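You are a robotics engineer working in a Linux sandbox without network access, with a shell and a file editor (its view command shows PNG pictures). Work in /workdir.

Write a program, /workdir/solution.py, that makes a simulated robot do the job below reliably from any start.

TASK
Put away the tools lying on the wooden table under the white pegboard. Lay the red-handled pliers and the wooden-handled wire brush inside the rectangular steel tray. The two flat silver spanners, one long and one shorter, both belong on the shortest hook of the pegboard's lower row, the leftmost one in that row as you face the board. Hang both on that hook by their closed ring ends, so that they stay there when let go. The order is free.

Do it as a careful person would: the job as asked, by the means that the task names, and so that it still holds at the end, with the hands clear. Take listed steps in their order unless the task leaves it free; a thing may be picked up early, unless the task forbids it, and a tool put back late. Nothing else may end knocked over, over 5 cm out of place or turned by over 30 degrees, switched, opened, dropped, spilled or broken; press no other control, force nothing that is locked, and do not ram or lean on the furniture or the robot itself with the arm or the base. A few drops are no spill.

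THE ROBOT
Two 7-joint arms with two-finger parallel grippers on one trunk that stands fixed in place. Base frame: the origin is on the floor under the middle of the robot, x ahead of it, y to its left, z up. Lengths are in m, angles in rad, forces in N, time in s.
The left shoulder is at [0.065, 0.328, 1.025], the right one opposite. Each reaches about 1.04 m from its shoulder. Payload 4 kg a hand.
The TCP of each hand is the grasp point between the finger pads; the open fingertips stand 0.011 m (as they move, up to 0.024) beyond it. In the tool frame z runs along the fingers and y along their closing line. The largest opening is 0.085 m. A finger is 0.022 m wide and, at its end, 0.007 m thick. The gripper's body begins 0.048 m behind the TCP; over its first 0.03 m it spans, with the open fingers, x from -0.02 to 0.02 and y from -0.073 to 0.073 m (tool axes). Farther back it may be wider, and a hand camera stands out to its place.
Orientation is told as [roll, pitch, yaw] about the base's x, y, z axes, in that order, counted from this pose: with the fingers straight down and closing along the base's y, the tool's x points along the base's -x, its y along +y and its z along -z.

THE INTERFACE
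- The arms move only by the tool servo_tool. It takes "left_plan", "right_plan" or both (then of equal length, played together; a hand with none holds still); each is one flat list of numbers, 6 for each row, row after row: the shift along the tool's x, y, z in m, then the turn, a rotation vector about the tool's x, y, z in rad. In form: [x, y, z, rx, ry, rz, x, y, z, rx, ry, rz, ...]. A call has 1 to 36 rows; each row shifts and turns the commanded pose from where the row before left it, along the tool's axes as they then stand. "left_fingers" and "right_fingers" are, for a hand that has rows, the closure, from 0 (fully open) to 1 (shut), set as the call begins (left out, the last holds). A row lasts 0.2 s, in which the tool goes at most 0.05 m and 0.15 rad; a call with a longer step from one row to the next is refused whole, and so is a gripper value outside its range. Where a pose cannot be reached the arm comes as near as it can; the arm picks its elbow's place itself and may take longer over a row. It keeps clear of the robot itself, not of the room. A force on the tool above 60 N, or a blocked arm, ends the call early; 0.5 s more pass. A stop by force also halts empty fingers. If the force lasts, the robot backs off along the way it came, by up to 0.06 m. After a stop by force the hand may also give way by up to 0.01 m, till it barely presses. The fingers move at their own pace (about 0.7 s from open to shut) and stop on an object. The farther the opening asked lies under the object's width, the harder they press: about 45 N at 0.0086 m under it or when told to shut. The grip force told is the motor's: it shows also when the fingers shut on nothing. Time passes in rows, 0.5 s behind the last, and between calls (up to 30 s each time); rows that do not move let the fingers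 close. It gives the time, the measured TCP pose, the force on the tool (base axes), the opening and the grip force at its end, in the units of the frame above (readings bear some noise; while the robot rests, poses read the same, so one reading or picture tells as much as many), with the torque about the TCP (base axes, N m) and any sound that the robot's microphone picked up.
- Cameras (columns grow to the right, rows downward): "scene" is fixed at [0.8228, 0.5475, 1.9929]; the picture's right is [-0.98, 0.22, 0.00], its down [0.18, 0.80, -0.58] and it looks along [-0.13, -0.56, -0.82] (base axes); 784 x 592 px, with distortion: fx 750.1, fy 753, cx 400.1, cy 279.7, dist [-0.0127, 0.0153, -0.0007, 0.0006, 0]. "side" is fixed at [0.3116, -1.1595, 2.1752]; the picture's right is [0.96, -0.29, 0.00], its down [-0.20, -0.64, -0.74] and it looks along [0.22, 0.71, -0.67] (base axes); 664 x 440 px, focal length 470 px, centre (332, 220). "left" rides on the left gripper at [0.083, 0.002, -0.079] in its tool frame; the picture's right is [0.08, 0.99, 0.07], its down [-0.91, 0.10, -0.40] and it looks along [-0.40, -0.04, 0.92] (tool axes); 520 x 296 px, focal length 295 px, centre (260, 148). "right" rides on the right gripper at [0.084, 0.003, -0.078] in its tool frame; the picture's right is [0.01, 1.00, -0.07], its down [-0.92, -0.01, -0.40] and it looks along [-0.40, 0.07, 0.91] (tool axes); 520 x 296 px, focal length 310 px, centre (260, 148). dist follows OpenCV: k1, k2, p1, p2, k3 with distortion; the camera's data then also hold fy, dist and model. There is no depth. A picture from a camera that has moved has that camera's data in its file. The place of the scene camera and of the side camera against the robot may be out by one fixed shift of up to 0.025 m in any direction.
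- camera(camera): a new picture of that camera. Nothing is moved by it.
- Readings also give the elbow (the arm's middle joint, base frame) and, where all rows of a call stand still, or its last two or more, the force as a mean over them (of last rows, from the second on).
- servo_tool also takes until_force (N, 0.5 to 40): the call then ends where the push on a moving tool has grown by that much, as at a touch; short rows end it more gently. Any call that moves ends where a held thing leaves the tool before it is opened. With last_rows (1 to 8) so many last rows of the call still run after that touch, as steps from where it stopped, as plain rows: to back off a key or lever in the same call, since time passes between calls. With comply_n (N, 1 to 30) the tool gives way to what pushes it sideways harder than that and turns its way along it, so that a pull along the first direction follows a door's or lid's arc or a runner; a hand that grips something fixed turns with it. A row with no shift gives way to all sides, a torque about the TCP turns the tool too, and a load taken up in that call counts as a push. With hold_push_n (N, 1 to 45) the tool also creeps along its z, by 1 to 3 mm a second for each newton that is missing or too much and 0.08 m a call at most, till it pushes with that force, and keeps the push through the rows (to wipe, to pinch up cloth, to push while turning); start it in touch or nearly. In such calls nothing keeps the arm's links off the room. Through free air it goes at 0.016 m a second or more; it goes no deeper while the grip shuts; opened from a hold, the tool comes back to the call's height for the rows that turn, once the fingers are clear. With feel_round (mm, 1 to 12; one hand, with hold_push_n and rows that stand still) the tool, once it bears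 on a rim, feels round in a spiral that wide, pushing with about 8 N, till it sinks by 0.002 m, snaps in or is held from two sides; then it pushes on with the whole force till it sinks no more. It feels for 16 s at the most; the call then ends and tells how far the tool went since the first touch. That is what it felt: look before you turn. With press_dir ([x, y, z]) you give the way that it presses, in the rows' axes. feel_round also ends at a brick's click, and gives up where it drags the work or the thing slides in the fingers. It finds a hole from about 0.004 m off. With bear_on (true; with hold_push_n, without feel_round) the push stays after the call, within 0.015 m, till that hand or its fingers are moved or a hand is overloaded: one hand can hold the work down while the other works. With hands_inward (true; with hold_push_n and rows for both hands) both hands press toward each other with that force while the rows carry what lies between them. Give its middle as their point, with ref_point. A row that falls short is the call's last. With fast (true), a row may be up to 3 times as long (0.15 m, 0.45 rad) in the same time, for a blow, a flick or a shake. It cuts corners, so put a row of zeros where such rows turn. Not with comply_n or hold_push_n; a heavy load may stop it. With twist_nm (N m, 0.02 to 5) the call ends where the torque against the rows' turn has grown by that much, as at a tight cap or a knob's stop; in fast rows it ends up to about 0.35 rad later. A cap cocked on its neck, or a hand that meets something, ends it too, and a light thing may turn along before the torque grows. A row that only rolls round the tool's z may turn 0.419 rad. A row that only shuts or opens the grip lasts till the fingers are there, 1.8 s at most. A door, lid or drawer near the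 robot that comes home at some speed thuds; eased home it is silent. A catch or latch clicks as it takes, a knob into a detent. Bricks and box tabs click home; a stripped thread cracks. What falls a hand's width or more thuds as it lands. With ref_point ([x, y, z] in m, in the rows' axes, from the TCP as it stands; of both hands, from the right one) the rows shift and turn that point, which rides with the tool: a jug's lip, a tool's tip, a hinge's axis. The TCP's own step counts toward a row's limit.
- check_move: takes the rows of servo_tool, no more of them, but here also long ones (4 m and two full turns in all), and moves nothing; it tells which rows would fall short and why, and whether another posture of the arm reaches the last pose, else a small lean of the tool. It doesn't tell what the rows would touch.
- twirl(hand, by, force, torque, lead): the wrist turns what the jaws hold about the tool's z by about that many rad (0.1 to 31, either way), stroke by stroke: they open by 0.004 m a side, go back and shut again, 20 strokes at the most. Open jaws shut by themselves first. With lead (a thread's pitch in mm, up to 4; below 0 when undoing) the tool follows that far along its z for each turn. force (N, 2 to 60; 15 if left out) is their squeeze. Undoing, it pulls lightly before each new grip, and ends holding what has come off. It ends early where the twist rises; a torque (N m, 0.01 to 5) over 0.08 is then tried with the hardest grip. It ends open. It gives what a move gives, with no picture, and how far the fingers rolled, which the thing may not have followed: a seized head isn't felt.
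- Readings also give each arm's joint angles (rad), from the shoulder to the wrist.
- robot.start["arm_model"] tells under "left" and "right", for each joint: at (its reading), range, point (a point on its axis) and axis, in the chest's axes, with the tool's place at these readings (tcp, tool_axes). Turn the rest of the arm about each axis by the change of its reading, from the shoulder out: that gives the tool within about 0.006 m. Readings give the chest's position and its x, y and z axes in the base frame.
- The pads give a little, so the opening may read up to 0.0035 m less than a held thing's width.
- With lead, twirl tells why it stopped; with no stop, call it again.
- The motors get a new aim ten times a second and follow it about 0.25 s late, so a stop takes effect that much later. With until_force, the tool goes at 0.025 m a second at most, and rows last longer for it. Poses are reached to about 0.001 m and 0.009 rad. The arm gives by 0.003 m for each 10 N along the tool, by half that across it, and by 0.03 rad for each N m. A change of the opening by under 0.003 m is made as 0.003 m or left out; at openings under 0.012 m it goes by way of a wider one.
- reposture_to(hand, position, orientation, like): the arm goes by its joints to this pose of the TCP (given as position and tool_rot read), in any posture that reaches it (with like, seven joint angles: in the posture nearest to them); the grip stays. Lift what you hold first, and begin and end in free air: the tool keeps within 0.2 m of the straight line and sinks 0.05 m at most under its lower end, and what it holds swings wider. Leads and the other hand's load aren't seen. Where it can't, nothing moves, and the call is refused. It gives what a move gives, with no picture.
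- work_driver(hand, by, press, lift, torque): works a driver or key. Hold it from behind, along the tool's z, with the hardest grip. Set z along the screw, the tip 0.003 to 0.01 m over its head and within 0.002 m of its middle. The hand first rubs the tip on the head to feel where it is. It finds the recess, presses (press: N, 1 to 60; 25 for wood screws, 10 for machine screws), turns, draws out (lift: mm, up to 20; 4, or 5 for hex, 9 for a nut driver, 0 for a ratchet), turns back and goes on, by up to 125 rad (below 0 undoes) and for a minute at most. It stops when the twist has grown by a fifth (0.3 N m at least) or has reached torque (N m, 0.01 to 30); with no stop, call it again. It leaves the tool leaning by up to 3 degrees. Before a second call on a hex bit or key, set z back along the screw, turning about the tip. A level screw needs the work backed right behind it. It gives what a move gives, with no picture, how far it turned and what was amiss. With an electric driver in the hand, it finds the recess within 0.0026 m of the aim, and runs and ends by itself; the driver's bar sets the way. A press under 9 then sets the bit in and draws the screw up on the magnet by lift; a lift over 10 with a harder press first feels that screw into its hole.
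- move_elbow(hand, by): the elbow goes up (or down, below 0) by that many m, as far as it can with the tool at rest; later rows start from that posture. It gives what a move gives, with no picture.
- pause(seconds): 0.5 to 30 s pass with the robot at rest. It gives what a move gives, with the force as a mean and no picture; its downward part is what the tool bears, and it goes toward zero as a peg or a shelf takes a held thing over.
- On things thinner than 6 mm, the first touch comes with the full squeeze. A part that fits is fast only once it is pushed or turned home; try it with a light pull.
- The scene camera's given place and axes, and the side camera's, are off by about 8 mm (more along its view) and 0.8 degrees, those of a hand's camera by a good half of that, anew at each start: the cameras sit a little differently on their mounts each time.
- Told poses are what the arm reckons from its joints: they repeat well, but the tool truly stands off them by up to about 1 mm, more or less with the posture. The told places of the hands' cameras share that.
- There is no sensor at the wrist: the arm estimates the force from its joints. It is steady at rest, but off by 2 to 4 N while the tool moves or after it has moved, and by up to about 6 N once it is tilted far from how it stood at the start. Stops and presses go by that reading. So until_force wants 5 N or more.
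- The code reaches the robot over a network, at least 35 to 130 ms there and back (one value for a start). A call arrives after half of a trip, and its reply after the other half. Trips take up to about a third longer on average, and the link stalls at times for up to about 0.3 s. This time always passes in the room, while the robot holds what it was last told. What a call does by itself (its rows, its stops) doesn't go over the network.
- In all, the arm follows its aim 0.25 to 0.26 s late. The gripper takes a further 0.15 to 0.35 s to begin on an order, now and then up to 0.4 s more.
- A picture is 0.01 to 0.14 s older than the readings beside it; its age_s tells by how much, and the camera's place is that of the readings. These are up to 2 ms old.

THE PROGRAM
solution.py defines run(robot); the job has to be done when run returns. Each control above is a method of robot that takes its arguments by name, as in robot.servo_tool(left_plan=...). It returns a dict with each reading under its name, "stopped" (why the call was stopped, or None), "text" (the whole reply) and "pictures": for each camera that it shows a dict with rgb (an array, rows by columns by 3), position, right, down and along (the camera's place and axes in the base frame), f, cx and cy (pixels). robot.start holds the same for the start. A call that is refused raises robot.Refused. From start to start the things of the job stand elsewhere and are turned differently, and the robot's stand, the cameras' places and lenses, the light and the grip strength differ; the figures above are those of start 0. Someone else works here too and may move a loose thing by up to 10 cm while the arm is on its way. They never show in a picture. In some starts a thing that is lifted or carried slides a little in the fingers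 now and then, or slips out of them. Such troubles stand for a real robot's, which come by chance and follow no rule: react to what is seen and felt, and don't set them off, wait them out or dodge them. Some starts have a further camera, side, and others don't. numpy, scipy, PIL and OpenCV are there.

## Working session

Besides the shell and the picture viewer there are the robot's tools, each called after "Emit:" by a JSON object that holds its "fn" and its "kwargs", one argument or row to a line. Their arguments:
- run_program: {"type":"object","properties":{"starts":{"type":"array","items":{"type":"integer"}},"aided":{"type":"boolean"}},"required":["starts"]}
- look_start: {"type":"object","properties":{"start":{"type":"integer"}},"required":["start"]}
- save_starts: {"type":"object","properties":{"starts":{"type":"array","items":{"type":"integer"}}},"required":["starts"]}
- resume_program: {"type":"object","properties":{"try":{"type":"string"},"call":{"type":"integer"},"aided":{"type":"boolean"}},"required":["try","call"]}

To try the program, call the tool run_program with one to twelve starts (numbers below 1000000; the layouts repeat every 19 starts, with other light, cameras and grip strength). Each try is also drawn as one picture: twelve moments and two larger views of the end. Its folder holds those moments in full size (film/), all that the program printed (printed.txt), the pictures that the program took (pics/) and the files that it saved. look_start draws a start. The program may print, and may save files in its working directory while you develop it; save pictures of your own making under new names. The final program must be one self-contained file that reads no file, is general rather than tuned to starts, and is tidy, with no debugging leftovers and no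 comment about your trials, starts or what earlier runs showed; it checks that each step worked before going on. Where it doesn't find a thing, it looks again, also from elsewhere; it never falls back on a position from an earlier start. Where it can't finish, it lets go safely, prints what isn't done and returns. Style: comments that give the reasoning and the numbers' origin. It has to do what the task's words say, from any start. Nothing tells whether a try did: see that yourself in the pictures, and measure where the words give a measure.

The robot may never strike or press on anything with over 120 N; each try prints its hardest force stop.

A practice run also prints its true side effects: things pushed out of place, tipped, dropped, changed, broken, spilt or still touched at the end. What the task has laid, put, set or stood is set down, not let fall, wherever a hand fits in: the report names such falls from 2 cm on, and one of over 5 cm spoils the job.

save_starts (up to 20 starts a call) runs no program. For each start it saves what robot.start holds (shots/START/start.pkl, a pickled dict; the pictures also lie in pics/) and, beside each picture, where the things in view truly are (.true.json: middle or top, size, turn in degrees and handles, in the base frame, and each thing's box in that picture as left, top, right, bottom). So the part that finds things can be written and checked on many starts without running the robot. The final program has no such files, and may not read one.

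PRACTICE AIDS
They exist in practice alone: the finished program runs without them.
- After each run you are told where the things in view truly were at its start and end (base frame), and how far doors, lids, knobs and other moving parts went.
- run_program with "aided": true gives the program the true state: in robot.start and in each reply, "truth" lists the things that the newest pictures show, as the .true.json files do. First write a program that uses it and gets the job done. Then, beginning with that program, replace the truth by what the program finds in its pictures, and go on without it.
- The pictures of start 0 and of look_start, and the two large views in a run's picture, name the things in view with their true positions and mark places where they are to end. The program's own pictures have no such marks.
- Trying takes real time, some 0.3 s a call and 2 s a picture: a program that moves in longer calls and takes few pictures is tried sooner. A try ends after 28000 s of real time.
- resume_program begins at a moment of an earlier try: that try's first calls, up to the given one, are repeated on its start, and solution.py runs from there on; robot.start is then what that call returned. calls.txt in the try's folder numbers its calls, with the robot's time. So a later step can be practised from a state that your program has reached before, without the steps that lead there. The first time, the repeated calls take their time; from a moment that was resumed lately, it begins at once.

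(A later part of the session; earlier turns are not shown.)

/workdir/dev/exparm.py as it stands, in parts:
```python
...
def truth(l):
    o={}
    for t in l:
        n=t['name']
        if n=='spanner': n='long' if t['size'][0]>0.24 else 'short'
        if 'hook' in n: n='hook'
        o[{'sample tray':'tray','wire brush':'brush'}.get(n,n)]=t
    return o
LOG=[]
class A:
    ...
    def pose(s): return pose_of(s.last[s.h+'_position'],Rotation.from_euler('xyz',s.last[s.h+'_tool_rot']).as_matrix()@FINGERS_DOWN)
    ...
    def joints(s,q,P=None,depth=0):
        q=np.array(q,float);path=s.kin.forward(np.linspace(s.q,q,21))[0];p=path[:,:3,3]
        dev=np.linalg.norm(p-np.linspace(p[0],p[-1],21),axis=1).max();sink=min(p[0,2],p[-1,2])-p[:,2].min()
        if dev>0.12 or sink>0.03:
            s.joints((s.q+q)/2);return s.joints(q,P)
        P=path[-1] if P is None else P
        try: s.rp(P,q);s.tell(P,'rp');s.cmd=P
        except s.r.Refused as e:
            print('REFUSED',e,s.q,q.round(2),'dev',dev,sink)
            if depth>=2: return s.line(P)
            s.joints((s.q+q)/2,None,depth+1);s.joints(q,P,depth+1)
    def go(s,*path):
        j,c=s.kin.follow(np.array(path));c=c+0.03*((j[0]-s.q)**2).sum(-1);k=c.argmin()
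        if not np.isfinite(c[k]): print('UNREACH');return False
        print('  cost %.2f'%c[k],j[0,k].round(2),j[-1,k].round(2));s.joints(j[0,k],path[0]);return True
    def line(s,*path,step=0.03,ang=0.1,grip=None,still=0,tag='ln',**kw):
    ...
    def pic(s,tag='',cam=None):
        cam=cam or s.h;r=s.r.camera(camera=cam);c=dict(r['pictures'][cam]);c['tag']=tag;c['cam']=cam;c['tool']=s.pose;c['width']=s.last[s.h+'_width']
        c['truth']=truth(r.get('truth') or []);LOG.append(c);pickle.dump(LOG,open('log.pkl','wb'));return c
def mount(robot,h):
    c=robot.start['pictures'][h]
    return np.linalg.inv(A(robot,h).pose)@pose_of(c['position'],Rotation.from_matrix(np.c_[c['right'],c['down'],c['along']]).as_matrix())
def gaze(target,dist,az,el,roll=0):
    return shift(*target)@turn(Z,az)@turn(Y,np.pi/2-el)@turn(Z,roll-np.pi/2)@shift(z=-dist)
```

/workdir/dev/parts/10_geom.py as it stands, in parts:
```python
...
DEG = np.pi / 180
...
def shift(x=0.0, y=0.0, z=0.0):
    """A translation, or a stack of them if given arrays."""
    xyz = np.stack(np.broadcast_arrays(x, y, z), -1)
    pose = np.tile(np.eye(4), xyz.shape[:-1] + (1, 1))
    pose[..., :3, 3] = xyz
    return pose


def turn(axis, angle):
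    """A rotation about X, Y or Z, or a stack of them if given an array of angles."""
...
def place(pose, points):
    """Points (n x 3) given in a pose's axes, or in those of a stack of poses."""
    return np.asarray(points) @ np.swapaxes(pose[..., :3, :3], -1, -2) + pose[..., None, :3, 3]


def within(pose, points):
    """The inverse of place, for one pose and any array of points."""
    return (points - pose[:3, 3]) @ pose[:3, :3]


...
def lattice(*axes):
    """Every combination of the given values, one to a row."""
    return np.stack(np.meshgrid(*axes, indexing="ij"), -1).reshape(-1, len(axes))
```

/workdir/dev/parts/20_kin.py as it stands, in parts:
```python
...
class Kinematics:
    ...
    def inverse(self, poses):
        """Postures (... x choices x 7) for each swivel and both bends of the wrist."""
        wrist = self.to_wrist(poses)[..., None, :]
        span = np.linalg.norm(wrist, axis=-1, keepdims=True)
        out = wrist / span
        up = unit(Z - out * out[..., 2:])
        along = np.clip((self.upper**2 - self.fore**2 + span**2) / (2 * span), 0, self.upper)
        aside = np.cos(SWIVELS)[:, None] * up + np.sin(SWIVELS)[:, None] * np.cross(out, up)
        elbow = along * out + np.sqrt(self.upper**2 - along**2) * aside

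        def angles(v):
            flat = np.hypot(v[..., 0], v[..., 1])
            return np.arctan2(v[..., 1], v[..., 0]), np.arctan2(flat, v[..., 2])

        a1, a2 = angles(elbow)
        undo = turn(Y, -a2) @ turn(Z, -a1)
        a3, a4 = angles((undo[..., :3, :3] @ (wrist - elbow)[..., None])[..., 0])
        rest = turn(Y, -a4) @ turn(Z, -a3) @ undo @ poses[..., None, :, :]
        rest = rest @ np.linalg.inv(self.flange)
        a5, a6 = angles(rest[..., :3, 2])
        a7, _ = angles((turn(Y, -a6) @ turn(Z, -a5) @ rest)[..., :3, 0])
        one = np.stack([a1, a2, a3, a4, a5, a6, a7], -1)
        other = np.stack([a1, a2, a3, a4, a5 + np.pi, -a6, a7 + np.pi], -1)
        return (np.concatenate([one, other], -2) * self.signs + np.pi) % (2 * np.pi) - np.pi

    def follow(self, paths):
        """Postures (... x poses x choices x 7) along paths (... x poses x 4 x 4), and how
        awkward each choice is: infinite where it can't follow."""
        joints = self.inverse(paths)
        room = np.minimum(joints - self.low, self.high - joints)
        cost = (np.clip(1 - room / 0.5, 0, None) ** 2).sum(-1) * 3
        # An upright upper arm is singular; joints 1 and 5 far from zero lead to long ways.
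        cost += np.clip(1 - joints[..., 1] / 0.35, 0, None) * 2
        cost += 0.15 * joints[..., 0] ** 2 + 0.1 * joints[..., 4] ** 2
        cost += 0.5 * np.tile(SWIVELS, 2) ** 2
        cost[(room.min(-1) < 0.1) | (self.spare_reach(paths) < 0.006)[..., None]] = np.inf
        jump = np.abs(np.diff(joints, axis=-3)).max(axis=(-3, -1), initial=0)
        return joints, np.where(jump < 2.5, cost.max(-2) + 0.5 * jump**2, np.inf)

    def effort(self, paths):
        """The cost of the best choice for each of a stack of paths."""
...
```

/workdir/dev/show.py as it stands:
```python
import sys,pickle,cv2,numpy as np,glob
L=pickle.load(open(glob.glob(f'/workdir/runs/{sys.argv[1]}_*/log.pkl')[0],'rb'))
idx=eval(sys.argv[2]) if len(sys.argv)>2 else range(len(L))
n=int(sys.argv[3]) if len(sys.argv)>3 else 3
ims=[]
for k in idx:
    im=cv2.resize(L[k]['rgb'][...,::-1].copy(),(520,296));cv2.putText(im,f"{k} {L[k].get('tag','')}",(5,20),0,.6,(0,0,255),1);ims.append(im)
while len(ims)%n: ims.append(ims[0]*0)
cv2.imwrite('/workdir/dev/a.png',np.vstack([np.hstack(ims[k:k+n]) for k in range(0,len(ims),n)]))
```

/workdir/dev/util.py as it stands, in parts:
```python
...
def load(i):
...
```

```bash
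cd /workdir; grep -E "^[0-9]|cost|REF|UNR|name" runs/008_start8/printed.txt | sed "s/'name.*centre//; s/'size[^y]*//; s/'foot.*//; s/None \[\]//; s/, / /g" | cut -c1-190 | head -70; cd dev; python3 show.py 008 "range(4,len(L))" 4
```

```text
5.6 rp l [0.4598 0.3304 1.1596] e [0.5 0.4 0.3] [-2.0 -0.0 -2.0] q [0.08 0.1 0.1 1.4 -0.01 1.5 1.58] F [-1.3 0.8 0.6] w 0.0853 0.0 
  cost 1.38 [-0.42  1.06 -0.4   0.88  0.11  1.8   2.74] [-0.42  1.06 -0.4   0.88  0.11  1.8   2.74]
9.7 rp l [0.5445 0.4179 0.8767] e [-0.2 -0.1 0.1] [-3.0 -2.0 2.0] q [-0.41 1.07 -0.39 0.87 0.12 1.8 2.74] F [2.2 1.1 -0.4] w 0.0853 0.1 
10.8 ln l [0.544 0.4172 0.9272] e [-0.5 -0.7 0.5] [1.0 -3.0 -1.0] q [-0.41 1.02 -0.4 0.81 0.1 1.9 2.73] F [-0.7 2.5 -1.3] w 0.0853 0.0 
  cost 0.50 [-0.55  0.46  0.    1.92 -0.91  0.95  2.13] [-0.55  0.79  0.    2.01 -1.24  0.74  2.63]
14.8 rp l [0.5203 0.3786 0.9365] e [-0.0 0.3 0.0] [0.0 2.0 -0.0] q [-0.58 0.47 -0.04 1.92 -0.9 0.94 2.12] F [2.7 2.2 -1.3] w 0.0853 0.1 
16.9 ln l [0.5201 0.3784 0.7986] e [-0.2 0.1 0.1] [-3.0 -0.0 1.0] q [-0.63 0.77 -0.12 2.0 -1.14 0.69 2.54] F [2.2 2.2 1.2] w 0.0409 0.1 
18.4 z0.004 l [0.5205 0.3785 0.7912] e [0.2 0.2 0.7] [-3.0 -0.0 1.0] q [-0.64 0.79 -0.12 2.0 -1.16 0.67 2.56] F [2.1 2.8 1.3] w 0.0409 0.2 
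19.8 z0.002 l [0.5206 0.3783 0.7891] e [0.3 0.0 0.6] [-3.0 -0.0 1.0] q [-0.64 0.8 -0.13 2.0 -1.16 0.67 2.57] F [2.9 2.1 1.7] w 0.0409 0.0 
21.2 z0.000 l [0.5206 0.3787 0.7869] e [0.3 0.4 0.4] [-3.0 -0.0 1.0] q [-0.64 0.8 -0.13 2.0 -1.16 0.67 2.57] F [3.3 2.0 1.9] w 0.0409 0.1 
22.6 z-0.002 l [0.5206 0.3785 0.7852] e [0.3 0.2 0.7] [-2.0 -0.0 3.0] q [-0.64 0.81 -0.13 2.0 -1.17 0.66 2.58] F [2.8 1.7 2.5] w 0.0409 0.2 
24.0 z-0.004 l [0.5207 0.3786 0.7851] e [0.4 0.3 2.6] [-2.0 2.0 3.0] q [-0.64 0.81 -0.13 2.0 -1.17 0.66 2.58] F [2.1 1.8 6.4] w 0.0409 0.2 
25.2 ln l [0.52 0.3787 0.7985] e [-0.3 0.4 0.0] [-3.0 -0.0 1.0] q [-0.64 0.77 -0.12 2.0 -1.14 0.69 2.53] F [2.3 0.9 -0.7] w 0.0409 0.1 
28.2 touch l [0.5205 0.3787 0.785] e [0.2 0.4 10.5] [-4.0 -0.0 3.0] q [-0.65 0.81 -0.13 2.0 -1.17 0.66 2.58] F [0.7 2.2 2.3] w 0.0409 0.0 stopped in row 12 (left hand): the force on the tool
29.4 ln l [0.5206 0.3787 0.785] e [0.1 0.0 0.0] [1.0 0.0 -2.0] q [-0.65 0.81 -0.13 2.0 -1.17 0.66 2.58] F [0.7 2.1 2.1] w 0.0409 0.1 
30.6 ln l [0.52 0.3775 0.7858] e [-0.3 -0.8 -0.7] [1.0 -0.0 -4.0] q [-0.65 0.8 -0.14 2.01 -1.18 0.65 2.58] F [1.9 2.1 1.5] w 0.0409 0.0 
32.8 close l [0.52 0.3776 0.786] e [-0.3 -0.7 -0.5] [3.0 -0.0 -4.0] q [-0.65 0.8 -0.14 2.01 -1.18 0.65 2.58] F [1.9 1.8 1.6] w 0.0223 24.9 
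34.0 ln l [0.5196 0.3776 0.8569] e [-0.7 -0.7 -79.6] [5.0 -1.0 -6.0] q [-0.61 0.63 -0.09 1.99 -1.03 0.77 2.35] F [0.5 0.7 0.0] w 0.0 16.5 stopped in row 3 (left hand): the held thing left th
{': [0.509 0.392 0.766] yaw': 126.0 'tilt': 1 
  cost 1.39 [ 0.51  0.44  1.86  1.71  1.21 -0.59 -1.61] [-0.31  0.9   0.92  1.46 -0.21 -1.11 -0.58]
37.8 rp l [0.4667 0.6259 0.8405] e [0.5 0.8 0.2] [-1.0 -1.0 1.0] q [-0.34 0.57 0.39 1.93 -0.46 0.43 1.35] F [-0.2 -0.2 0.0] w 0.0 16.7 
41.5 rp l [0.4706 0.8096 1.0275] e [0.0 -0.3 -0.2] [0.0 -0.0 4.0] q [-0.02 0.51 0.92 1.87 -0.01 0.09 0.48] F [-0.9 -0.9 2.7] w 0.0 16.3 
47.9 rp l [0.4941 0.77 1.3935] e [0.1 -0.1 0.2] [-3.0 -1.0 4.0] q [0.65 0.35 1.93 1.74 1.25 -0.53 -1.56] F [2.5 -2.8 2.5] w 0.0 16.5 
50.9 ln l [0.5569 0.8326 1.3942] e [0.6 0.3 -0.1] [-4.0 -2.0 4.0] q [0.15 0.46 1.5 1.5 1.23 -0.54 -1.7] F [-0.1 0.8 3.2] w 0.0 16.7 
{': [0.509 0.392 0.766] yaw': 126.0 'tilt': 1 
52.4 ln l [0.5618 0.8384 1.3793] e [0.3 0.9 0.5] [-4.0 -1.0 4.0] q [0.13 0.49 1.48 1.52 1.16 -0.56 -1.63] F [1.2 -1.4 4.7] w 0.0 16.5 
{': [0.509 0.392 0.766] yaw': 126.0 'tilt': 1 
54.0 ln l [0.565 0.8415 1.3693] e [0.3 0.7 0.0] [-3.0 -2.0 3.0] q [0.11 0.52 1.48 1.53 1.1 -0.58 -1.61] F [1.7 0.2 2.4] w 0.0 16.1 
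{': [0.509 0.392 0.766] yaw': 126.0 'tilt': 1 
55.9 ln l [0.5751 0.8511 1.3518] e [0.4 0.4 -0.1] [6.0 -4.0 1.0] q [0.08 0.69 1.53 1.63 0.65 -0.73 -1.35] F [3.0 0.0 3.6] w 0.0 16.9 
{': [0.509 0.392 0.766] yaw': 126.0 'tilt': 1 
58.3 ln l [0.5915 0.8675 1.3372] e [0.5 0.4 0.2] [-0.0 -3.0 1.0] q [-0.02 0.92 1.52 1.66 0.18 -0.92 -1.2] F [2.1 -1.2 3.4] w 0.0 16.2 
{': [0.509 0.392 0.766] yaw': 126.0 'tilt': 1 
60.8 ln l [0.6226 0.8983 1.326] e [0.7 0.4 0.5] [1.0 1.0 -0.0] q [-0.15 1.18 1.49 1.48 -0.33 -0.98 -1.07] F [0.7 -0.8 3.7] w 0.0 16.1 
{': [0.509 0.392 0.766] yaw': 126.0 'tilt': 1 
62.8 ln l [0.6225 0.8983 1.3177] e [0.6 0.4 0.1] [1.0 1.0 -0.0] q [-0.15 1.19 1.48 1.49 -0.35 -0.99 -1.07] F [2.6 -0.3 3.5] w 0.0 16.3 
65.1 open l [0.6225 0.8983 1.3177] e [0.6 0.4 0.1] [1.0 1.0 -0.0] q [-0.15 1.19 1.48 1.49 -0.35 -0.99 -1.07] F [2.5 -0.4 3.5] w 0.0301 0.0 
67.4 ln l [0.5752 0.8506 1.2759] e [0.6 0.3 0.7] [-0.0 -0.0 0.0] q [-0.05 1.22 1.48 1.78 -0.36 -1.19 -1.11] F [1.6 1.5 5.4] w 0.0301 0.0 
{': [0.509 0.392 0.766] yaw': 126.0 'tilt': 1 
  cost 0.34 [-0.35  0.42  0.    1.59 -0.95 -1.14  0.99] [-0.35  0.42  0.    1.59 -0.95 -1.14  0.99]
74.4 rp l [0.5825 0.7677 1.3714] e [0.3 -0.1 0.1] [3.0 -4.0 2.0] q [-0.32 0.42 0.05 1.58 -0.97 -1.12 0.99] F [1.6 -1.0 2.9] w 0.0301 0.0 
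{': [0.509 0.392 0.766] yaw': 126.0 'tilt': 1 
75.8 ln l [0.5581 0.695 1.3474] e [-0.2 -0.3 -0.1] [-1.0 0.0 0.0] q [-0.2 0.35 0.01 1.77 -1.02 -1.31 0.96] F [2.6 1.5 2.9] w 0.0301 0.0 
UNREACH
  cost 0.65 [ 0.06  0.43  0.    2.21 -1.48 -0.29  1.06] [ 0.06  0.43  0.    2.21 -1.48 -0.29  1.06]
79.6 rp l [0.5408 0.3893 0.8759] e [0.2 -0.2 0.3] [-1.0 2.0 0.0] q [0.07 0.43 0.02 2.21 -1.47 -0.28 1.04] F [2.9 1.8 0.0] w 0.0301 0.1 
80.9 ln l [0.5405 0.3889 0.9263] e [-0.3 -0.4 0.4] [2.0 0.0 0.0] q [-0.16 0.32 -0.27 2.14 -1.93 -0.41 1.54] F [-0.1 0.2 1.5] w 0.0301 0.0 
  cost 0.34 [-0.55  0.61  0.    1.64 -0.82  1.08  2.05] [-0.55  0.88  0.    1.72 -1.01  0.86  2.4 ]
83.9 rp l [0.6708 0.3699 0.9652] e [-0.5 0.3 -0.1] [3.0 -1.0 3.0] q [-0.39 0.47 -0.18 1.89 -1.36 0.31 1.8] F [0.5 2.6 0.4] w 0.0301 0.1 
86.8 rp l [0.5748 0.4149 0.9361] e [-0.7 0.3 -0.4] [3.0 -0.0 4.0] q [-0.59 0.61 -0.04 1.64 -0.8 1.06 2.05] F [3.2 1.1 1.2] w 0.0301 0.0 
88.9 ln l [0.5754 0.4147 0.7987] e [-0.1 0.1 0.2] [1.0 -0.0 5.0] q [-0.62 0.86 -0.1 1.72 -0.93 0.82 2.33] F [0.5 2.0 2.8] w 0.04 0.1 
90.5 z0.004 l [0.5756 0.4148 0.7908] e [0.1 0.2 0.3] [1.0 -0.0 4.0] q [-0.62 0.87 -0.1 1.72 -0.94 0.81 2.35] F [0.8 1.2 2.0] w 0.04 0.1 
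91.8 z0.002 l [0.5754 0.4146 0.7892] e [-0.1 0.0 0.7] [1.0 -0.0 4.0] q [-0.62 0.88 -0.1 1.72 -0.94 0.8 2.35] F [0.8 1.8 2.0] w 0.04 0.1 
93.3 z0.000 l [0.5756 0.4146 0.7871] e [0.1 0.0 0.6] [1.0 -0.0 4.0] q [-0.62 0.88 -0.1 1.72 -0.94 0.8 2.35] F [0.1 1.6 1.6] w 0.04 0.0 
94.7 z-0.002 l [0.5756 0.4146 0.7851] e [0.1 0.0 0.6] [1.0 -0.0 4.0] q [-0.62 0.89 -0.11 1.72 -0.94 0.8 2.36] F [0.4 1.5 1.2] w 0.04 0.0 
96.1 z-0.004 l [0.5758 0.4147 0.785] e [0.3 0.1 2.5] [1.0 2.0 4.0] q [-0.62 0.89 -0.11 1.72 -0.94 0.8 2.35] F [-0.2 1.6 5.0] w 0.04 0.2 
97.3 ln l [0.5753 0.4148 0.7988] e [-0.2 0.2 0.3] [-0.0 2.0 3.0] q [-0.62 0.86 -0.1 1.72 -0.92 0.82 2.32] F [1.3 0.5 1.1] w 0.04 0.1 
100.7 touch l [0.5755 0.4147 0.7849] e [0.0 0.1 10.4] [-1.0 2.0 1.0] q [-0.63 0.89 -0.11 1.72 -0.93 0.8 2.35] F [0.2 3.0 2.5] w 0.04 0.1 stopped in row 14 (left hand): the force on the tool 
101.9 ln l [0.5756 0.4145 0.7849] e [0.1 -0.2 0.0] [-1.0 0.0 2.0] q [-0.63 0.89 -0.11 1.72 -0.93 0.8 2.35] F [0.2 2.6 2.2] w 0.04 0.1 
103.1 ln l [0.5754 0.4145 0.7862] e [-0.1 -0.1 -0.3] [-2.0 2.0 3.0] q [-0.63 0.89 -0.11 1.72 -0.93 0.8 2.35] F [0.2 2.4 1.6] w 0.04 0.0 
105.5 close l [0.5754 0.4145 0.7863] e [-0.1 -0.1 -0.2] [-0.0 2.0 3.0] q [-0.63 0.89 -0.11 1.72 -0.93 0.8 2.35] F [0.5 2.3 1.9] w 0.0177 25.1 
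107.7 ln l [0.5755 0.4136 0.9365] e [0.0 -1.0 0.0] [-1.0 -3.0 -2.0] q [-0.59 0.61 -0.06 1.64 -0.78 1.06 2.03] F [0.8 1.2 -0.2] w 0.0177 24.8 
{': [0.576 0.411 0.916] yaw': 121.0 'tilt': 0 
  cost 1.28 [ 0.43  0.44  1.86  1.71  1.21 -0.67 -1.61] [-0.32  0.87  0.95  1.54 -0.17 -1.17 -0.63]
112.0 rp l [0.5192 0.6768 0.9139] e [0.3 -0.1 0.3] [2.0 2.0 5.0] q [-0.34 0.55 0.41 1.67 -0.26 0.62 1.11] F [0.4 -0.3 0.8] w 0.0177 24.6 
115.4 rp l [0.4903 0.8496 1.1] e [0.5 -0.5 -0.7] [-0.0 -2.0 2.0] q [-0.06 0.5 0.92 1.69 0.22 0.2 0.21] F [-0.2 0.8 0.7] w 0.0177 24.5 
REFUSED it found no way there; nothing moved [-0.058  0.501  0.92   1.693  0.22   0.197  0.213] [ 0.43  0.44  1.86  1.71  1.21 -0.67 -1.61] dev 0.07168179290830809 0.0
118.7 rp l [0.4852 0.8582 1.307] e [-0.7 -0.1 0.1] [1.0 -0.0 0.0] q [0.23 0.42 1.41 1.73 0.66 -0.22 -0.6] F [0.8 1.5 0.5] w 0.0177 24.9 
122.4 rp l [0.4765 0.7864 1.394] e [0.2 0.1 -0.3] [-1.0 -5.0 4.0] q [0.56 0.36 1.93 1.73 1.27 -0.62 -1.59] F [2.0 2.1 2.0] w 0.0177 24.3 
125.3 ln l [0.5391 0.8489 1.3958] e [0.6 0.4 0.5] [0.0 -2.0 -4.0] q [0.09 0.47 1.5 1.49 1.23 -0.6 -1.7] F [0.5 0.3 0.7] w 0.0177 25.1 
```

```bash
cd /workdir/dev; python3 -c "
import pickle
L=pickle.load(open('../runs/008_start8/log.pkl','rb'))
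for k,c in enumerate(L):
    t=c['truth'].get('short')
    if 'short' in c['tag'] and t: print(k,c['tag'],t['centre'],t['yaw'],t['tilt'],c['width'])
"; python3 show.py 008 "range(17,29)" 4
```

```text
16 short top [0.577, 0.412, 0.765] 121.0 1 0.0301
17 short hover [0.577, 0.412, 0.765] 121.0 1 0.0301
18 short low [0.577, 0.412, 0.765] 121.0 1 0.04
19 short closed [0.576, 0.412, 0.765] 121.0 1 0.0177
20 short lifted [0.576, 0.411, 0.916] 121.0 0 0.0177
21 short pre [0.491, 0.8, 1.376] -132.0 59 0.0177
22 short thread [0.553, 0.862, 1.378] -131.0 60 0.0177
23 short thread [0.559, 0.867, 1.362] -131.0 60 0.0177
24 short thread [0.563, 0.871, 1.352] -131.0 63 0.0177
25 short thread [0.574, 0.883, 1.337] -130.0 74 0.0177
26 short thread [0.593, 0.901, 1.325] -120.0 87 0.017
27 short thread [0.611, 0.919, 1.32] 42.0 101 0.017
28 short seat [0.61, 0.919, 1.314] 42.0 101 0.017
29 short open [0.56, 0.884, 0.86] -61.0 162 0.0295
30 short back [0.56, 0.884, 0.86] -61.0 162 0.0295
31 short check [0.56, 0.884, 0.86] -61.0 162 0.0295
```

View /workdir/dev/a.png

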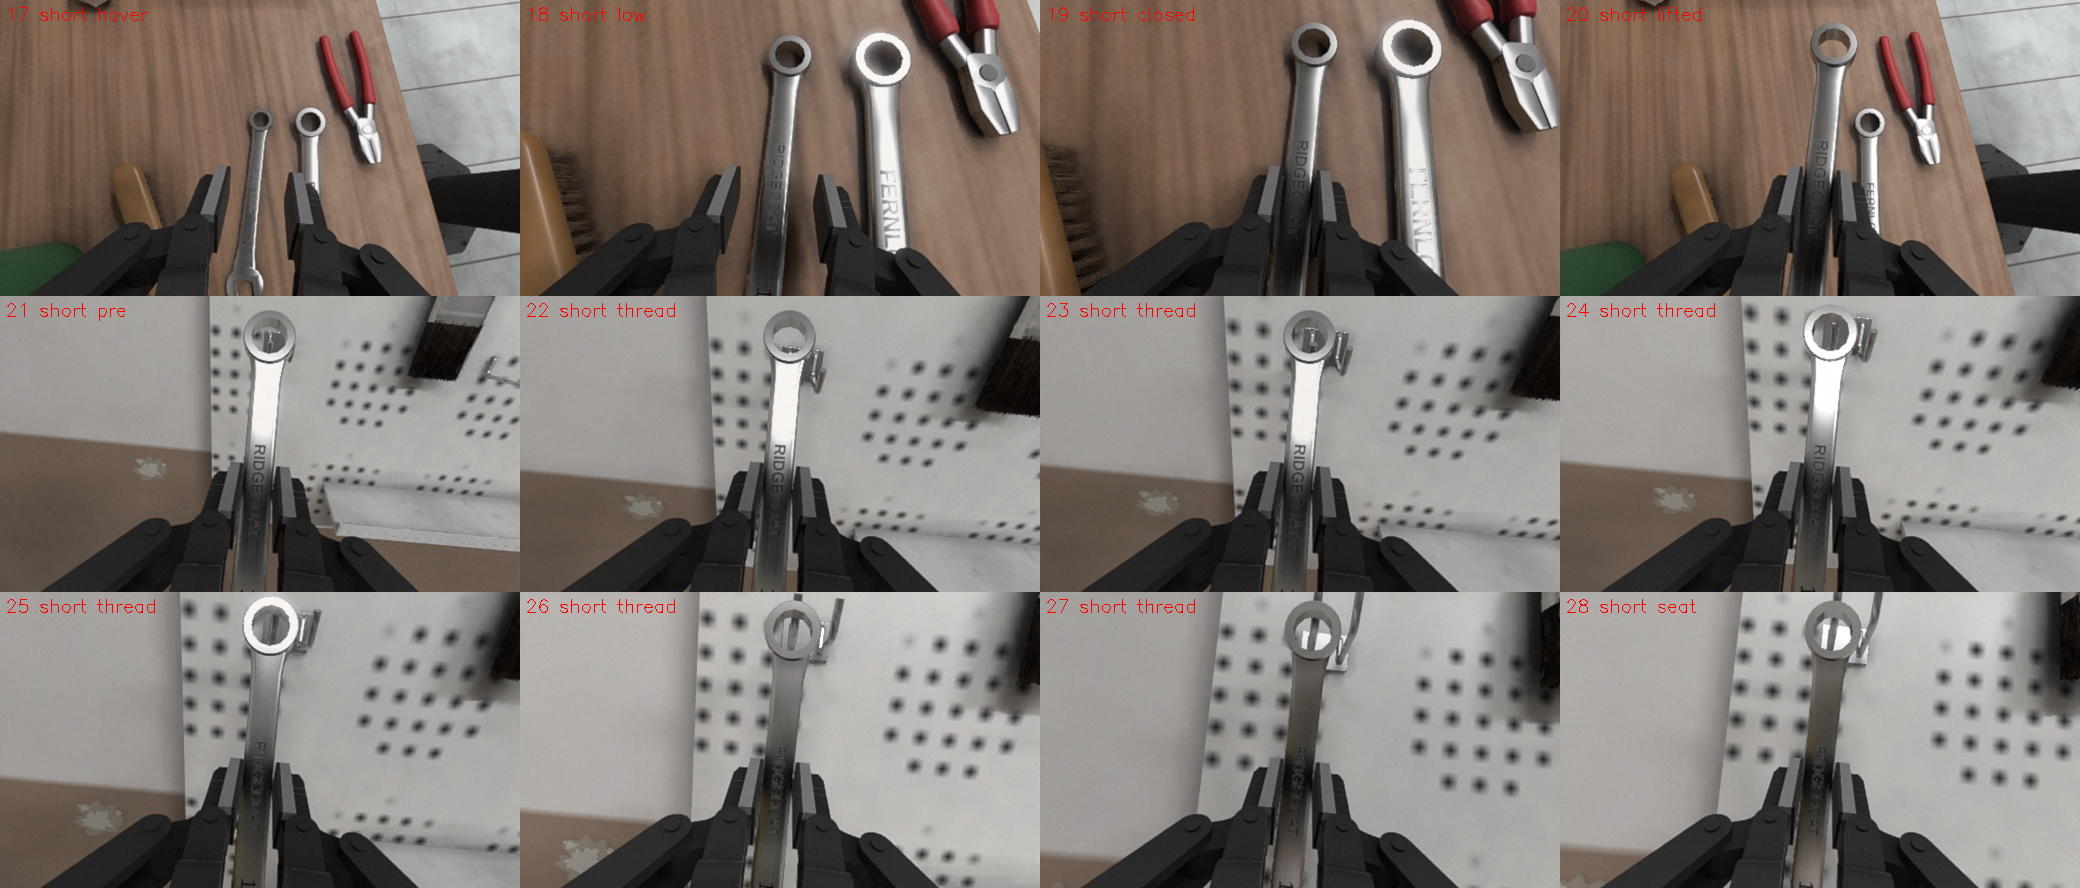

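```bash
cd /workdir/dev; cat > e4.py <<'E'
def run(robot):
    T=truth(robot.start['truth']);zt=T['tray']['foot_top_z'][0]
    A.tell=lambda s,P,tag='':None
    arms=[A(robot,h) for h in ('left','right')]
    for a in arms: a.joints([-0.4,0.0,0,1.5,0,1.5,1.57])
    lean=40*DEG
    for name,R in (('long',0.017),('short',0.0135)):
        t=T[name];th=t['size'][2]
        S=shift(*t['centre'][:2],zt)@turn(Z,t['yaw']*DEG+np.pi)@shift(t['size'][0]/2-R)
        G=S@shift(-0.09)@turn(Y,-lean)@turn(X,np.pi)@shift(0.011,0,-0.024)
        c=[a.kin.effort(np.array([[shift(z=0.15)@G,G]]))[0] for a in arms]
        if not np.isfinite(min(c)): continue
        a=arms[np.argmin(c)];out=[]
        def rep(tag):
            t=truth(a.last['truth']).get(name)
            if not t: return
            F=a.pose@np.linalg.inv(G)@S
            p=within(F,np.array(t['centre']))+[t['size'][0]/2-R,0,-th/2]
            out.append('%s@%.0f x%.0f z%.0f a%.0f w%.1f'%(tag,a.last['t'],p[0]*1e3,p[2]*1e3,t['tilt']-np.arccos(F[2,2])/DEG,a.last[a.h+'_width']*1e3))
        a.go(shift(z=0.15)@G,G)
        a.line(shift(z=0.008)@G,grip=0.04,still=2)
        a.line(shift(z=-0.012)@G,step=0.0015,until_force=6)
        a.line(grip=0,still=6);a.pic(name+' closed');f=a.last[a.h+'_finger_force']
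        a.line(shift(z=0.02)@G,step=0.004);rep('lift')
        a.line(shift(z=0.15)@G,step=0.015);rep('up')
        a.last=robot.pause(seconds=10);rep('wait')
        U=shift(z=0.15)@G
        a.line(U@turn(Y,25*DEG),ang=0.05);rep('tilt')
        a.last=robot.pause(seconds=10);rep('wait')
        a.line(U,ang=0.05);rep('back')
        for k in range(2):
            a.line(shift(x=-0.1,z=0.1)@U,U,step=0.04);rep('move')
        q=a.q;q[6]-=np.sign(q[6])*1.5;q0=a.q;a.joints(q);a.joints(q0,U);rep('roll')
        a.line(shift(z=0.001)@G,step=0.01,until_force=8);a.line(grip=0.04,still=4);a.line(U)
        print(name,a.h,f,' | '.join(out))
        a.joints([-0.4,0.0,0,1.5,0,1.5,1.57])
E
cat parts/10_geom.py parts/20_kin.py exparm.py e4.py > ../solution.py
```

```text
(no output)
```

Emit:
{"fn": "run_program", "kwargs": {
  "starts": [8,27,6,10,17],
  "aided": true
}}

```text
start 8: the program ran to its end; ended at 153 s after 40 calls; force stops 0; side effects: none; picture: runs/009_start8/film.png
truly, at the start (base frame, m): pliers middle [0.557, 0.242, 0.768], turned 137.0 degrees; sample tray middle [0.858, 0.071, 0.783], turned -52.0 degrees; wire brush middle [0.594, 0.53, 0.781], turned -30.0 degrees; spanner middle [0.51, 0.393, 0.766], turned 125.0 degrees; bottom left pegboard hook top [0.626, 0.919, 1.423], turned -45.0 degrees; spanner middle [0.577, 0.412, 0.765], turned 121.0 degrees
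truly, at the end (base frame, m): pliers middle [0.557, 0.242, 0.768], turned 137.0 degrees; sample tray middle [0.858, 0.071, 0.783], turned -52.0 degrees; wire brush middle [0.594, 0.53, 0.781], turned -30.0 degrees; spanner middle [0.508, 0.393, 0.766], turned 126.0 degrees; bottom left pegboard hook top [0.626, 0.919, 1.423], turned -45.0 degrees; spanner middle [0.576, 0.412, 0.765], turned 121.0 degrees; intake form middle [0.305, 0.612, 0.761], its own corners [[0.18, 0.581, 0.761], [0.292, 0.484, 0.761], [0.429, 0.643, 0.761], [0.317, 0.74, 0.761]], 100% lying open
  cost 0.44 [-0.55  0.46  0.    1.92 -0.91  0.95  2.13] [-0.55  0.79  0.    2.01 -1.24  0.74  2.63]
long left 24.9 lift@26 x-0 z-1 a1 w22.3 | up@28 x0 z-1 a2 w22.3 | wait@39 x-0 z-2 a2 w22.3 | tilt@41 x-1 z-2 a2 w22.3 | wait@52 x-1 z-1 a2 w22.3 | back@54 x-1 z-2 a3 w22.3 | move@56 x-1 z-6 a9 w22.3 | move@59 x-0 z-7 a10 w22.3 | roll@69 x-0 z-7 a11 w22.3
  cost 0.25 [-0.55  0.61  0.    1.64 -0.82  1.08  2.05] [-0.55  0.88  0.    1.72 -1.01  0.86  2.4 ]
short left 24.6 lift@94 x0 z-1 a1 w17.7 | up@97 x0 z-1 a1 w17.7 | wait@107 x0 z-1 a1 w17.7 | tilt@110 x1 z-1 a0 w17.7 | wait@120 x0 z-1 a0 w17.7 | back@123 x0 z-1 a1 w17.7 | move@125 x-0 z-1 a1 w17.7 | move@128 x-0 z-1 a1 w17.7 | roll@139 x-0 z-1 a1 w17.7

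start 27: the program ran to its end; ended at 150 s after 40 calls; force stops 0; side effects: none; picture: runs/009_start27/film.png
truly, at the start (base frame, m): pliers middle [0.557, 0.242, 0.768], turned 137.0 degrees; sample tray middle [0.858, 0.071, 0.783], turned -52.0 degrees; wire brush middle [0.594, 0.53, 0.781], turned -30.0 degrees; spanner middle [0.51, 0.393, 0.766], turned 125.0 degrees; bottom left pegboard hook top [0.626, 0.919, 1.423], turned -45.0 degrees; spanner middle [0.577, 0.412, 0.765], turned 121.0 degrees
truly, at the end (base frame, m): pliers middle [0.557, 0.242, 0.768], turned 137.0 degrees; sample tray middle [0.858, 0.071, 0.783], turned -52.0 degrees; wire brush middle [0.594, 0.53, 0.781], turned -30.0 degrees; spanner middle [0.509, 0.392, 0.766], turned 125.0 degrees; bottom left pegboard hook top [0.626, 0.919, 1.423], turned -45.0 degrees; spanner middle [0.575, 0.412, 0.765], turned 121.0 degrees; intake form middle [0.305, 0.612, 0.761], its own corners [[0.18, 0.581, 0.761], [0.292, 0.484, 0.761], [0.429, 0.643, 0.761], [0.317, 0.74, 0.761]], 100% lying open
  cost 0.44 [-0.55  0.47  0.    1.91 -0.91  0.95  2.13] [-0.55  0.79 -0.    2.   -1.24  0.74  2.63]
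long left 37.9 lift@26 x-0 z-2 a1 w22.4 | up@28 x0 z-1 a1 w22.4 | wait@39 x0 z-1 a1 w22.4 | tilt@41 x0 z-1 a1 w22.4 | wait@52 x-0 z-1 a1 w22.4 | back@54 x0 z-2 a1 w22.4 | move@56 x0 z-2 a1 w22.4 | move@58 x1 z-1 a1 w22.4 | roll@69 x0 z-2 a1 w22.4
  cost 0.25 [-0.55  0.61  0.    1.64 -0.82  1.08  2.05] [-0.55  0.88  0.    1.72 -1.01  0.86  2.4 ]
short left 37.7 lift@94 x1 z-1 a1 w17.6 | up@97 x1 z-1 a1 w17.6 | wait@107 x-0 z-1 a1 w17.6 | tilt@110 x0 z-2 a1 w17.6 | wait@120 x0 z-1 a1 w17.6 | back@123 x0 z-1 a1 w17.6 | move@125 x-0 z-2 a1 w17.6 | move@127 x0 z-1 a1 w17.6 | roll@137 x-0 z-1 a1 w17.6

start 6: the program ran to its end; ended at 148 s after 40 calls; force stops 0; side effects: none; picture: runs/009_start6/film.png
truly, at the start (base frame, m): pliers middle [0.362, 0.512, 0.766], turned -54.0 degrees; sample tray middle [0.794, 0.184, 0.781], turned -169.0 degrees; wire brush middle [0.56, 0.623, 0.779], turned -51.0 degrees; spanner middle [0.467, 0.54, 0.764], turned 131.0 degrees; bottom left pegboard hook top [0.6, 1.011, 1.42], turned -47.0 degrees; spanner middle [0.536, 0.565, 0.763], turned 129.0 degrees
truly, at the end (base frame, m): pliers middle [0.362, 0.512, 0.766], turned -54.0 degrees; sample tray middle [0.794, 0.184, 0.781], turned -169.0 degrees; wire brush middle [0.563, 0.625, 0.779], turned -51.0 degrees; spanner middle [0.465, 0.539, 0.764], turned 132.0 degrees; bottom left pegboard hook top [0.6, 1.011, 1.42], turned -47.0 degrees; spanner middle [0.534, 0.565, 0.763], turned 130.0 degrees
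  cost 0.33 [-0.88  0.55  0.    1.77 -0.79  1.11  2.2 ] [-0.88  0.84  0.    1.85 -0.98  0.87  2.55]
long left 42.0 lift@25 x0 z-2 a1 w22.4 | up@27 x0 z-2 a1 w22.4 | wait@38 x-0 z-2 a1 w22.4 | tilt@40 x0 z-2 a1 w22.4 | wait@50 x-0 z-2 a1 w22.4 | back@53 x-1 z-2 a1 w22.4 | move@56 x-0 z-2 a1 w22.4 | move@58 x-0 z-5 a6 w22.4 | roll@69 x-0 z-6 a9 w22.4
  cost 0.26 [-0.84  0.69  0.    1.49 -0.74  1.21  2.1 ] [-0.84  0.94  0.    1.57 -0.87  0.98  2.36]
short left 41.7 lift@93 x-1 z-2 a0 w17.6 | up@96 x-0 z-2 a0 w17.6 | wait@106 x-1 z-1 a0 w17.6 | tilt@108 x-1 z-2 a1 w17.6 | wait@119 x-1 z-2 a1 w17.6 | back@121 x-1 z-2 a1 w17.6 | move@123 x-1 z-2 a1 w17.6 | move@126 x-1 z-2 a1 w17.6 | roll@136 x-1 z-4 a3 w17.6

start 10: the program ran to its end; ended at 167 s after 42 calls; force stops 0; side effects: none; picture: runs/009_start10/film.png
truly, at the start (base frame, m): pliers middle [0.62, -0.108, 0.77], turned 112.0 degrees; sample tray middle [0.928, -0.269, 0.785], turned 129.0 degrees; wire brush middle [0.76, 0.112, 0.782], turned 119.0 degrees; spanner middle [0.594, 0.057, 0.768], turned 127.0 degrees; bottom left pegboard hook top [0.78, 0.579, 1.424], turned -52.0 degrees; spanner middle [0.659, 0.09, 0.767], turned 112.0 degrees; intake form middle [0.424, 0.314, 0.763], its own corners [[0.296, 0.299, 0.763], [0.395, 0.189, 0.763], [0.551, 0.33, 0.763], [0.452, 0.44, 0.763]], 100% lying open
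truly, at the end (base frame, m): pliers middle [0.62, -0.108, 0.77], turned 112.0 degrees; sample tray middle [0.928, -0.269, 0.785], turned 129.0 degrees; wire brush middle [0.76, 0.112, 0.782], turned 119.0 degrees; spanner middle [0.593, 0.056, 0.768], turned 127.0 degrees; bottom left pegboard hook top [0.78, 0.579, 1.424], turned -52.0 degrees; spanner middle [0.658, 0.091, 0.767], turned 113.0 degrees; intake form middle [0.424, 0.314, 0.763], its own corners [[0.296, 0.299, 0.763], [0.395, 0.189, 0.763], [0.551, 0.33, 0.763], [0.452, 0.44, 0.763]], 100% lying open
  cost 0.70 [ 1.    1.09  0.39  0.66  0.35  1.54 -1.75] [ 1.01  1.26  0.37  0.78  0.34  1.3  -1.91]
long right 34.8 lift@33 x0 z-2 a1 w22.4 | up@36 x0 z-1 a1 w22.4 | wait@46 x0 z-2 a1 w22.4 | tilt@49 x1 z-2 a1 w22.4 | wait@59 x1 z-2 a1 w22.4 | back@62 x1 z-2 a1 w22.4 | move@64 x1 z-2 a1 w22.4 | move@67 x1 z-2 a1 w22.4 | roll@77 x0 z-2 a1 w22.4
  cost 0.27 [-0.2   0.74 -0.51  1.48 -0.43  0.66  1.35] [-0.15  0.98 -0.43  1.57 -0.72  0.42  1.78]
short left 35.2 lift@111 x0 z-1 a1 w17.5 | up@113 x-1 z-3 a3 w17.5 | wait@124 x-0 z-3 a3 w17.5 | tilt@126 x-1 z-3 a3 w17.5 | wait@137 x-0 z-3 a3 w17.5 | back@139 x-1 z-3 a3 w17.5 | move@141 x-0 z-2 a3 w17.5 | move@143 x-1 z-3 a5 w17.5 | roll@153 x-0 z-3 a5 w17.5

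start 17: the program ran to its end; ended at 148 s after 40 calls; force stops 0; side effects: none; picture: runs/009_start17/film.png
truly, at the start (base frame, m): pliers middle [0.506, 0.036, 0.778], turned 59.0 degrees; sample tray middle [0.63, -0.367, 0.792], turned -72.0 degrees; wire brush middle [0.758, 0.1, 0.79], turned 102.0 degrees; spanner middle [0.593, 0.176, 0.776], turned 98.0 degrees; bottom left pegboard hook top [0.992, 0.466, 1.432], turned -83.0 degrees; spanner middle [0.671, 0.143, 0.774], turned 86.0 degrees; intake form middle [0.55, 0.425, 0.77], its own corners [[0.433, 0.478, 0.77], [0.461, 0.332, 0.77], [0.667, 0.372, 0.77], [0.639, 0.517, 0.77]], 100% lying open
truly, at the end (base frame, m): pliers middle [0.506, 0.036, 0.778], turned 59.0 degrees; sample tray middle [0.63, -0.367, 0.792], turned -72.0 degrees; wire brush middle [0.758, 0.1, 0.79], turned 102.0 degrees; spanner middle [0.591, 0.176, 0.776], turned 99.0 degrees; bottom left pegboard hook top [0.992, 0.466, 1.432], turned -83.0 degrees; spanner middle [0.703, 0.067, 0.774], turned 85.0 degrees; intake form middle [0.55, 0.425, 0.77], its own corners [[0.433, 0.478, 0.77], [0.461, 0.332, 0.77], [0.667, 0.372, 0.77], [0.639, 0.517, 0.77]], 100% lying open
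  cost 0.21 [-0.05  0.64  0.    1.54 -0.82  1.06  1.94] [-0.05  0.89  0.    1.64 -1.02  0.85  2.27]
long left 28.5 lift@25 x-0 z-3 a2 w22.4 | up@28 x-0 z-3 a2 w22.4 | wait@38 x-0 z-3 a2 w22.4 | tilt@41 x0 z-2 a2 w22.4 | wait@51 x-0 z-2 a2 w22.4 | back@54 x0 z-3 a4 w22.4 | move@56 x0 z-4 a4 w22.4 | move@58 x-0 z-4 a4 w22.4 | roll@68 x-0 z-3 a4 w22.4
  cost 0.14 [-0.02  0.9   0.    1.01 -0.71  1.37  1.86] [-0.02  1.09  0.    1.12 -0.78  1.15  2.07]
short left 23.3 lift@92 x74 z-21 a0 w0.0 | up@94 x75 z-151 a0 w0.0 | wait@105 x74 z-151 a0 w0.0 | tilt@107 x-4 z-168 a-24 w0.0 | wait@118 x-5 z-168 a-24 w0.0 | back@120 x74 z-152 a0 w0.0 | move@122 x72 z-152 a0 w0.0 | move@125 x72 z-152 a0 w0.0 | roll@135 x74 z-151 a1 w0.0
```

```bash
cd /workdir/dev; python3 - <<'E'
s=open('parts/20_kin.py').read()
s=s.replace("""        a1, a2 = angles(elbow)
""","""        a1, a2 = angles(elbow)
        behind = (elbow * wrist)[..., :2].sum(-1) < 0  # lean back rather than turn round
        a1, a2 = a1 + np.pi * behind, np.where(behind, -a2, a2)
""").replace("np.clip(1 - joints[..., 1] / 0.35, 0, None) * 2","np.clip(1 - np.abs(joints[..., 1]) / 0.35, 0, None)")
open('parts/20_kin.py','w').write(s)
s=open('exparm.py').read()
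s=s.replace("print('  cost %.2f'%c[k],j[0,k].round(2),j[-1,k].round(2));","").replace("print('UNREACH');","").replace(";pickle.dump(LOG,open('log.pkl','wb'))","").replace("print('REFUSED',e,s.q,q.round(2),'dev',dev,sink)","print('REF',s.q.round(2),q.round(2))")
open('exparm.py','w').write(s)
E
cat > e5.py <<'E'
def run(robot):
    T=truth(robot.start['truth']);zt=T['tray']['foot_top_z'][0]
    A.tell=lambda s,P,tag='':None
    arms=[A(robot,h) for h in ('left','right')]
    READY=np.array([0,-0.35,0,1.2,0,1.33,0.])
    for a in arms:
        a.M=np.linalg.inv(mount(robot,a.h))
        a.joints([0,-0.1,0,1.5,0,1.6,1.57])
        for az in (-0.4,0.4):
            a.joints(READY+[az,0,0,0,0,0,0]);T.update(a.pic('survey')['truth'])
        a.joints(READY)
    for cam in ('scene','side'):
        if cam in robot.start['pictures']: T.update(arms[0].pic('fixed',cam)['truth'])
    if 'hook' not in T: return
    yaw=(T['hook']['yaw']+90)*DEG;H=shift(*T['hook']['top'])@turn(Z,yaw)
    def best(a,C,pref):
        P=np.array(C)@a.M;c=a.kin.effort(P[:,None])+pref
        return np.isfinite(c.min()) and a.go(P[c.argmin()])
    hang=min(arms,key=lambda a:np.linalg.norm(a.kin.shoulder-H[:3,3]))
    for a in arms:
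        aim=place(H,[[0.03,-0.12 if a is hang else -0.25,0]])[0]
        d=(aim-a.kin.shoulder)*[1,1,0];az=np.arctan2(d[1],d[0]);az=yaw+0.6*(az-yaw);D=max(0.45,np.linalg.norm(d)-0.68)
        for dx,daz,el,roll in ((0,0,-0.1,0),(0.12,0,-0.1,0),(0,0.25,-0.3,0.9),(0,-0.25,0.2,-0.9),(0,0.1,0.25,0.5)):
            ds=D+np.arange(0,0.3,0.03)
            if best(a,[gaze(aim,x,az+daz,el,roll)@shift(dx) for x in ds],ds*10): a.pic('board')
        if a is hang:
            for daz,el,roll in ((0.45,-0.15,0),(0,-0.45,0.4),(-0.45,-0.15,0),(0,0.3,-0.3)):
                ds=0.2+np.arange(0,0.2,0.01)
                if best(a,[gaze(H[:3,3],x,yaw+daz,el,roll) for x in ds],ds*30): a.pic('hook')
            a.line(a.pose@shift(z=-0.1))
        a.joints(READY)
        def table(p,dist,tag):
            d=p-a.kin.shoulder;az=np.arctan2(d[1],d[0]);o=lattice(np.arange(-90,91,30)*DEG,np.array([-85,-75,-65,-55])*DEG)
            if best(a,[gaze(p,dist,yaw+u,e)@turn(X,-8*DEG) for u,e in o],o[:,0]**2+4*(o[:,1]+85*DEG)**2): a.pic(tag)
        for y in (-0.1,-0.4,-0.7): table(place(H,[[-0.38,y,-0.662]])[0],0.55,'table')
        for k in ('tray','pliers','brush','long','short'):
            p=np.array(T[k]['centre'])
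            if a is min(arms,key=lambda a:np.linalg.norm(a.kin.shoulder-p)): table(p,0.42 if k=='tray' else 0.32,k)
        a.joints(READY)
    LOG[0]['T']=T
    pickle.dump(LOG,open('log.pkl','wb'));print(len(LOG))
E
cat parts/10_geom.py parts/20_kin.py exparm.py e5.py > ../solution.py
```

```text
(no output)
```

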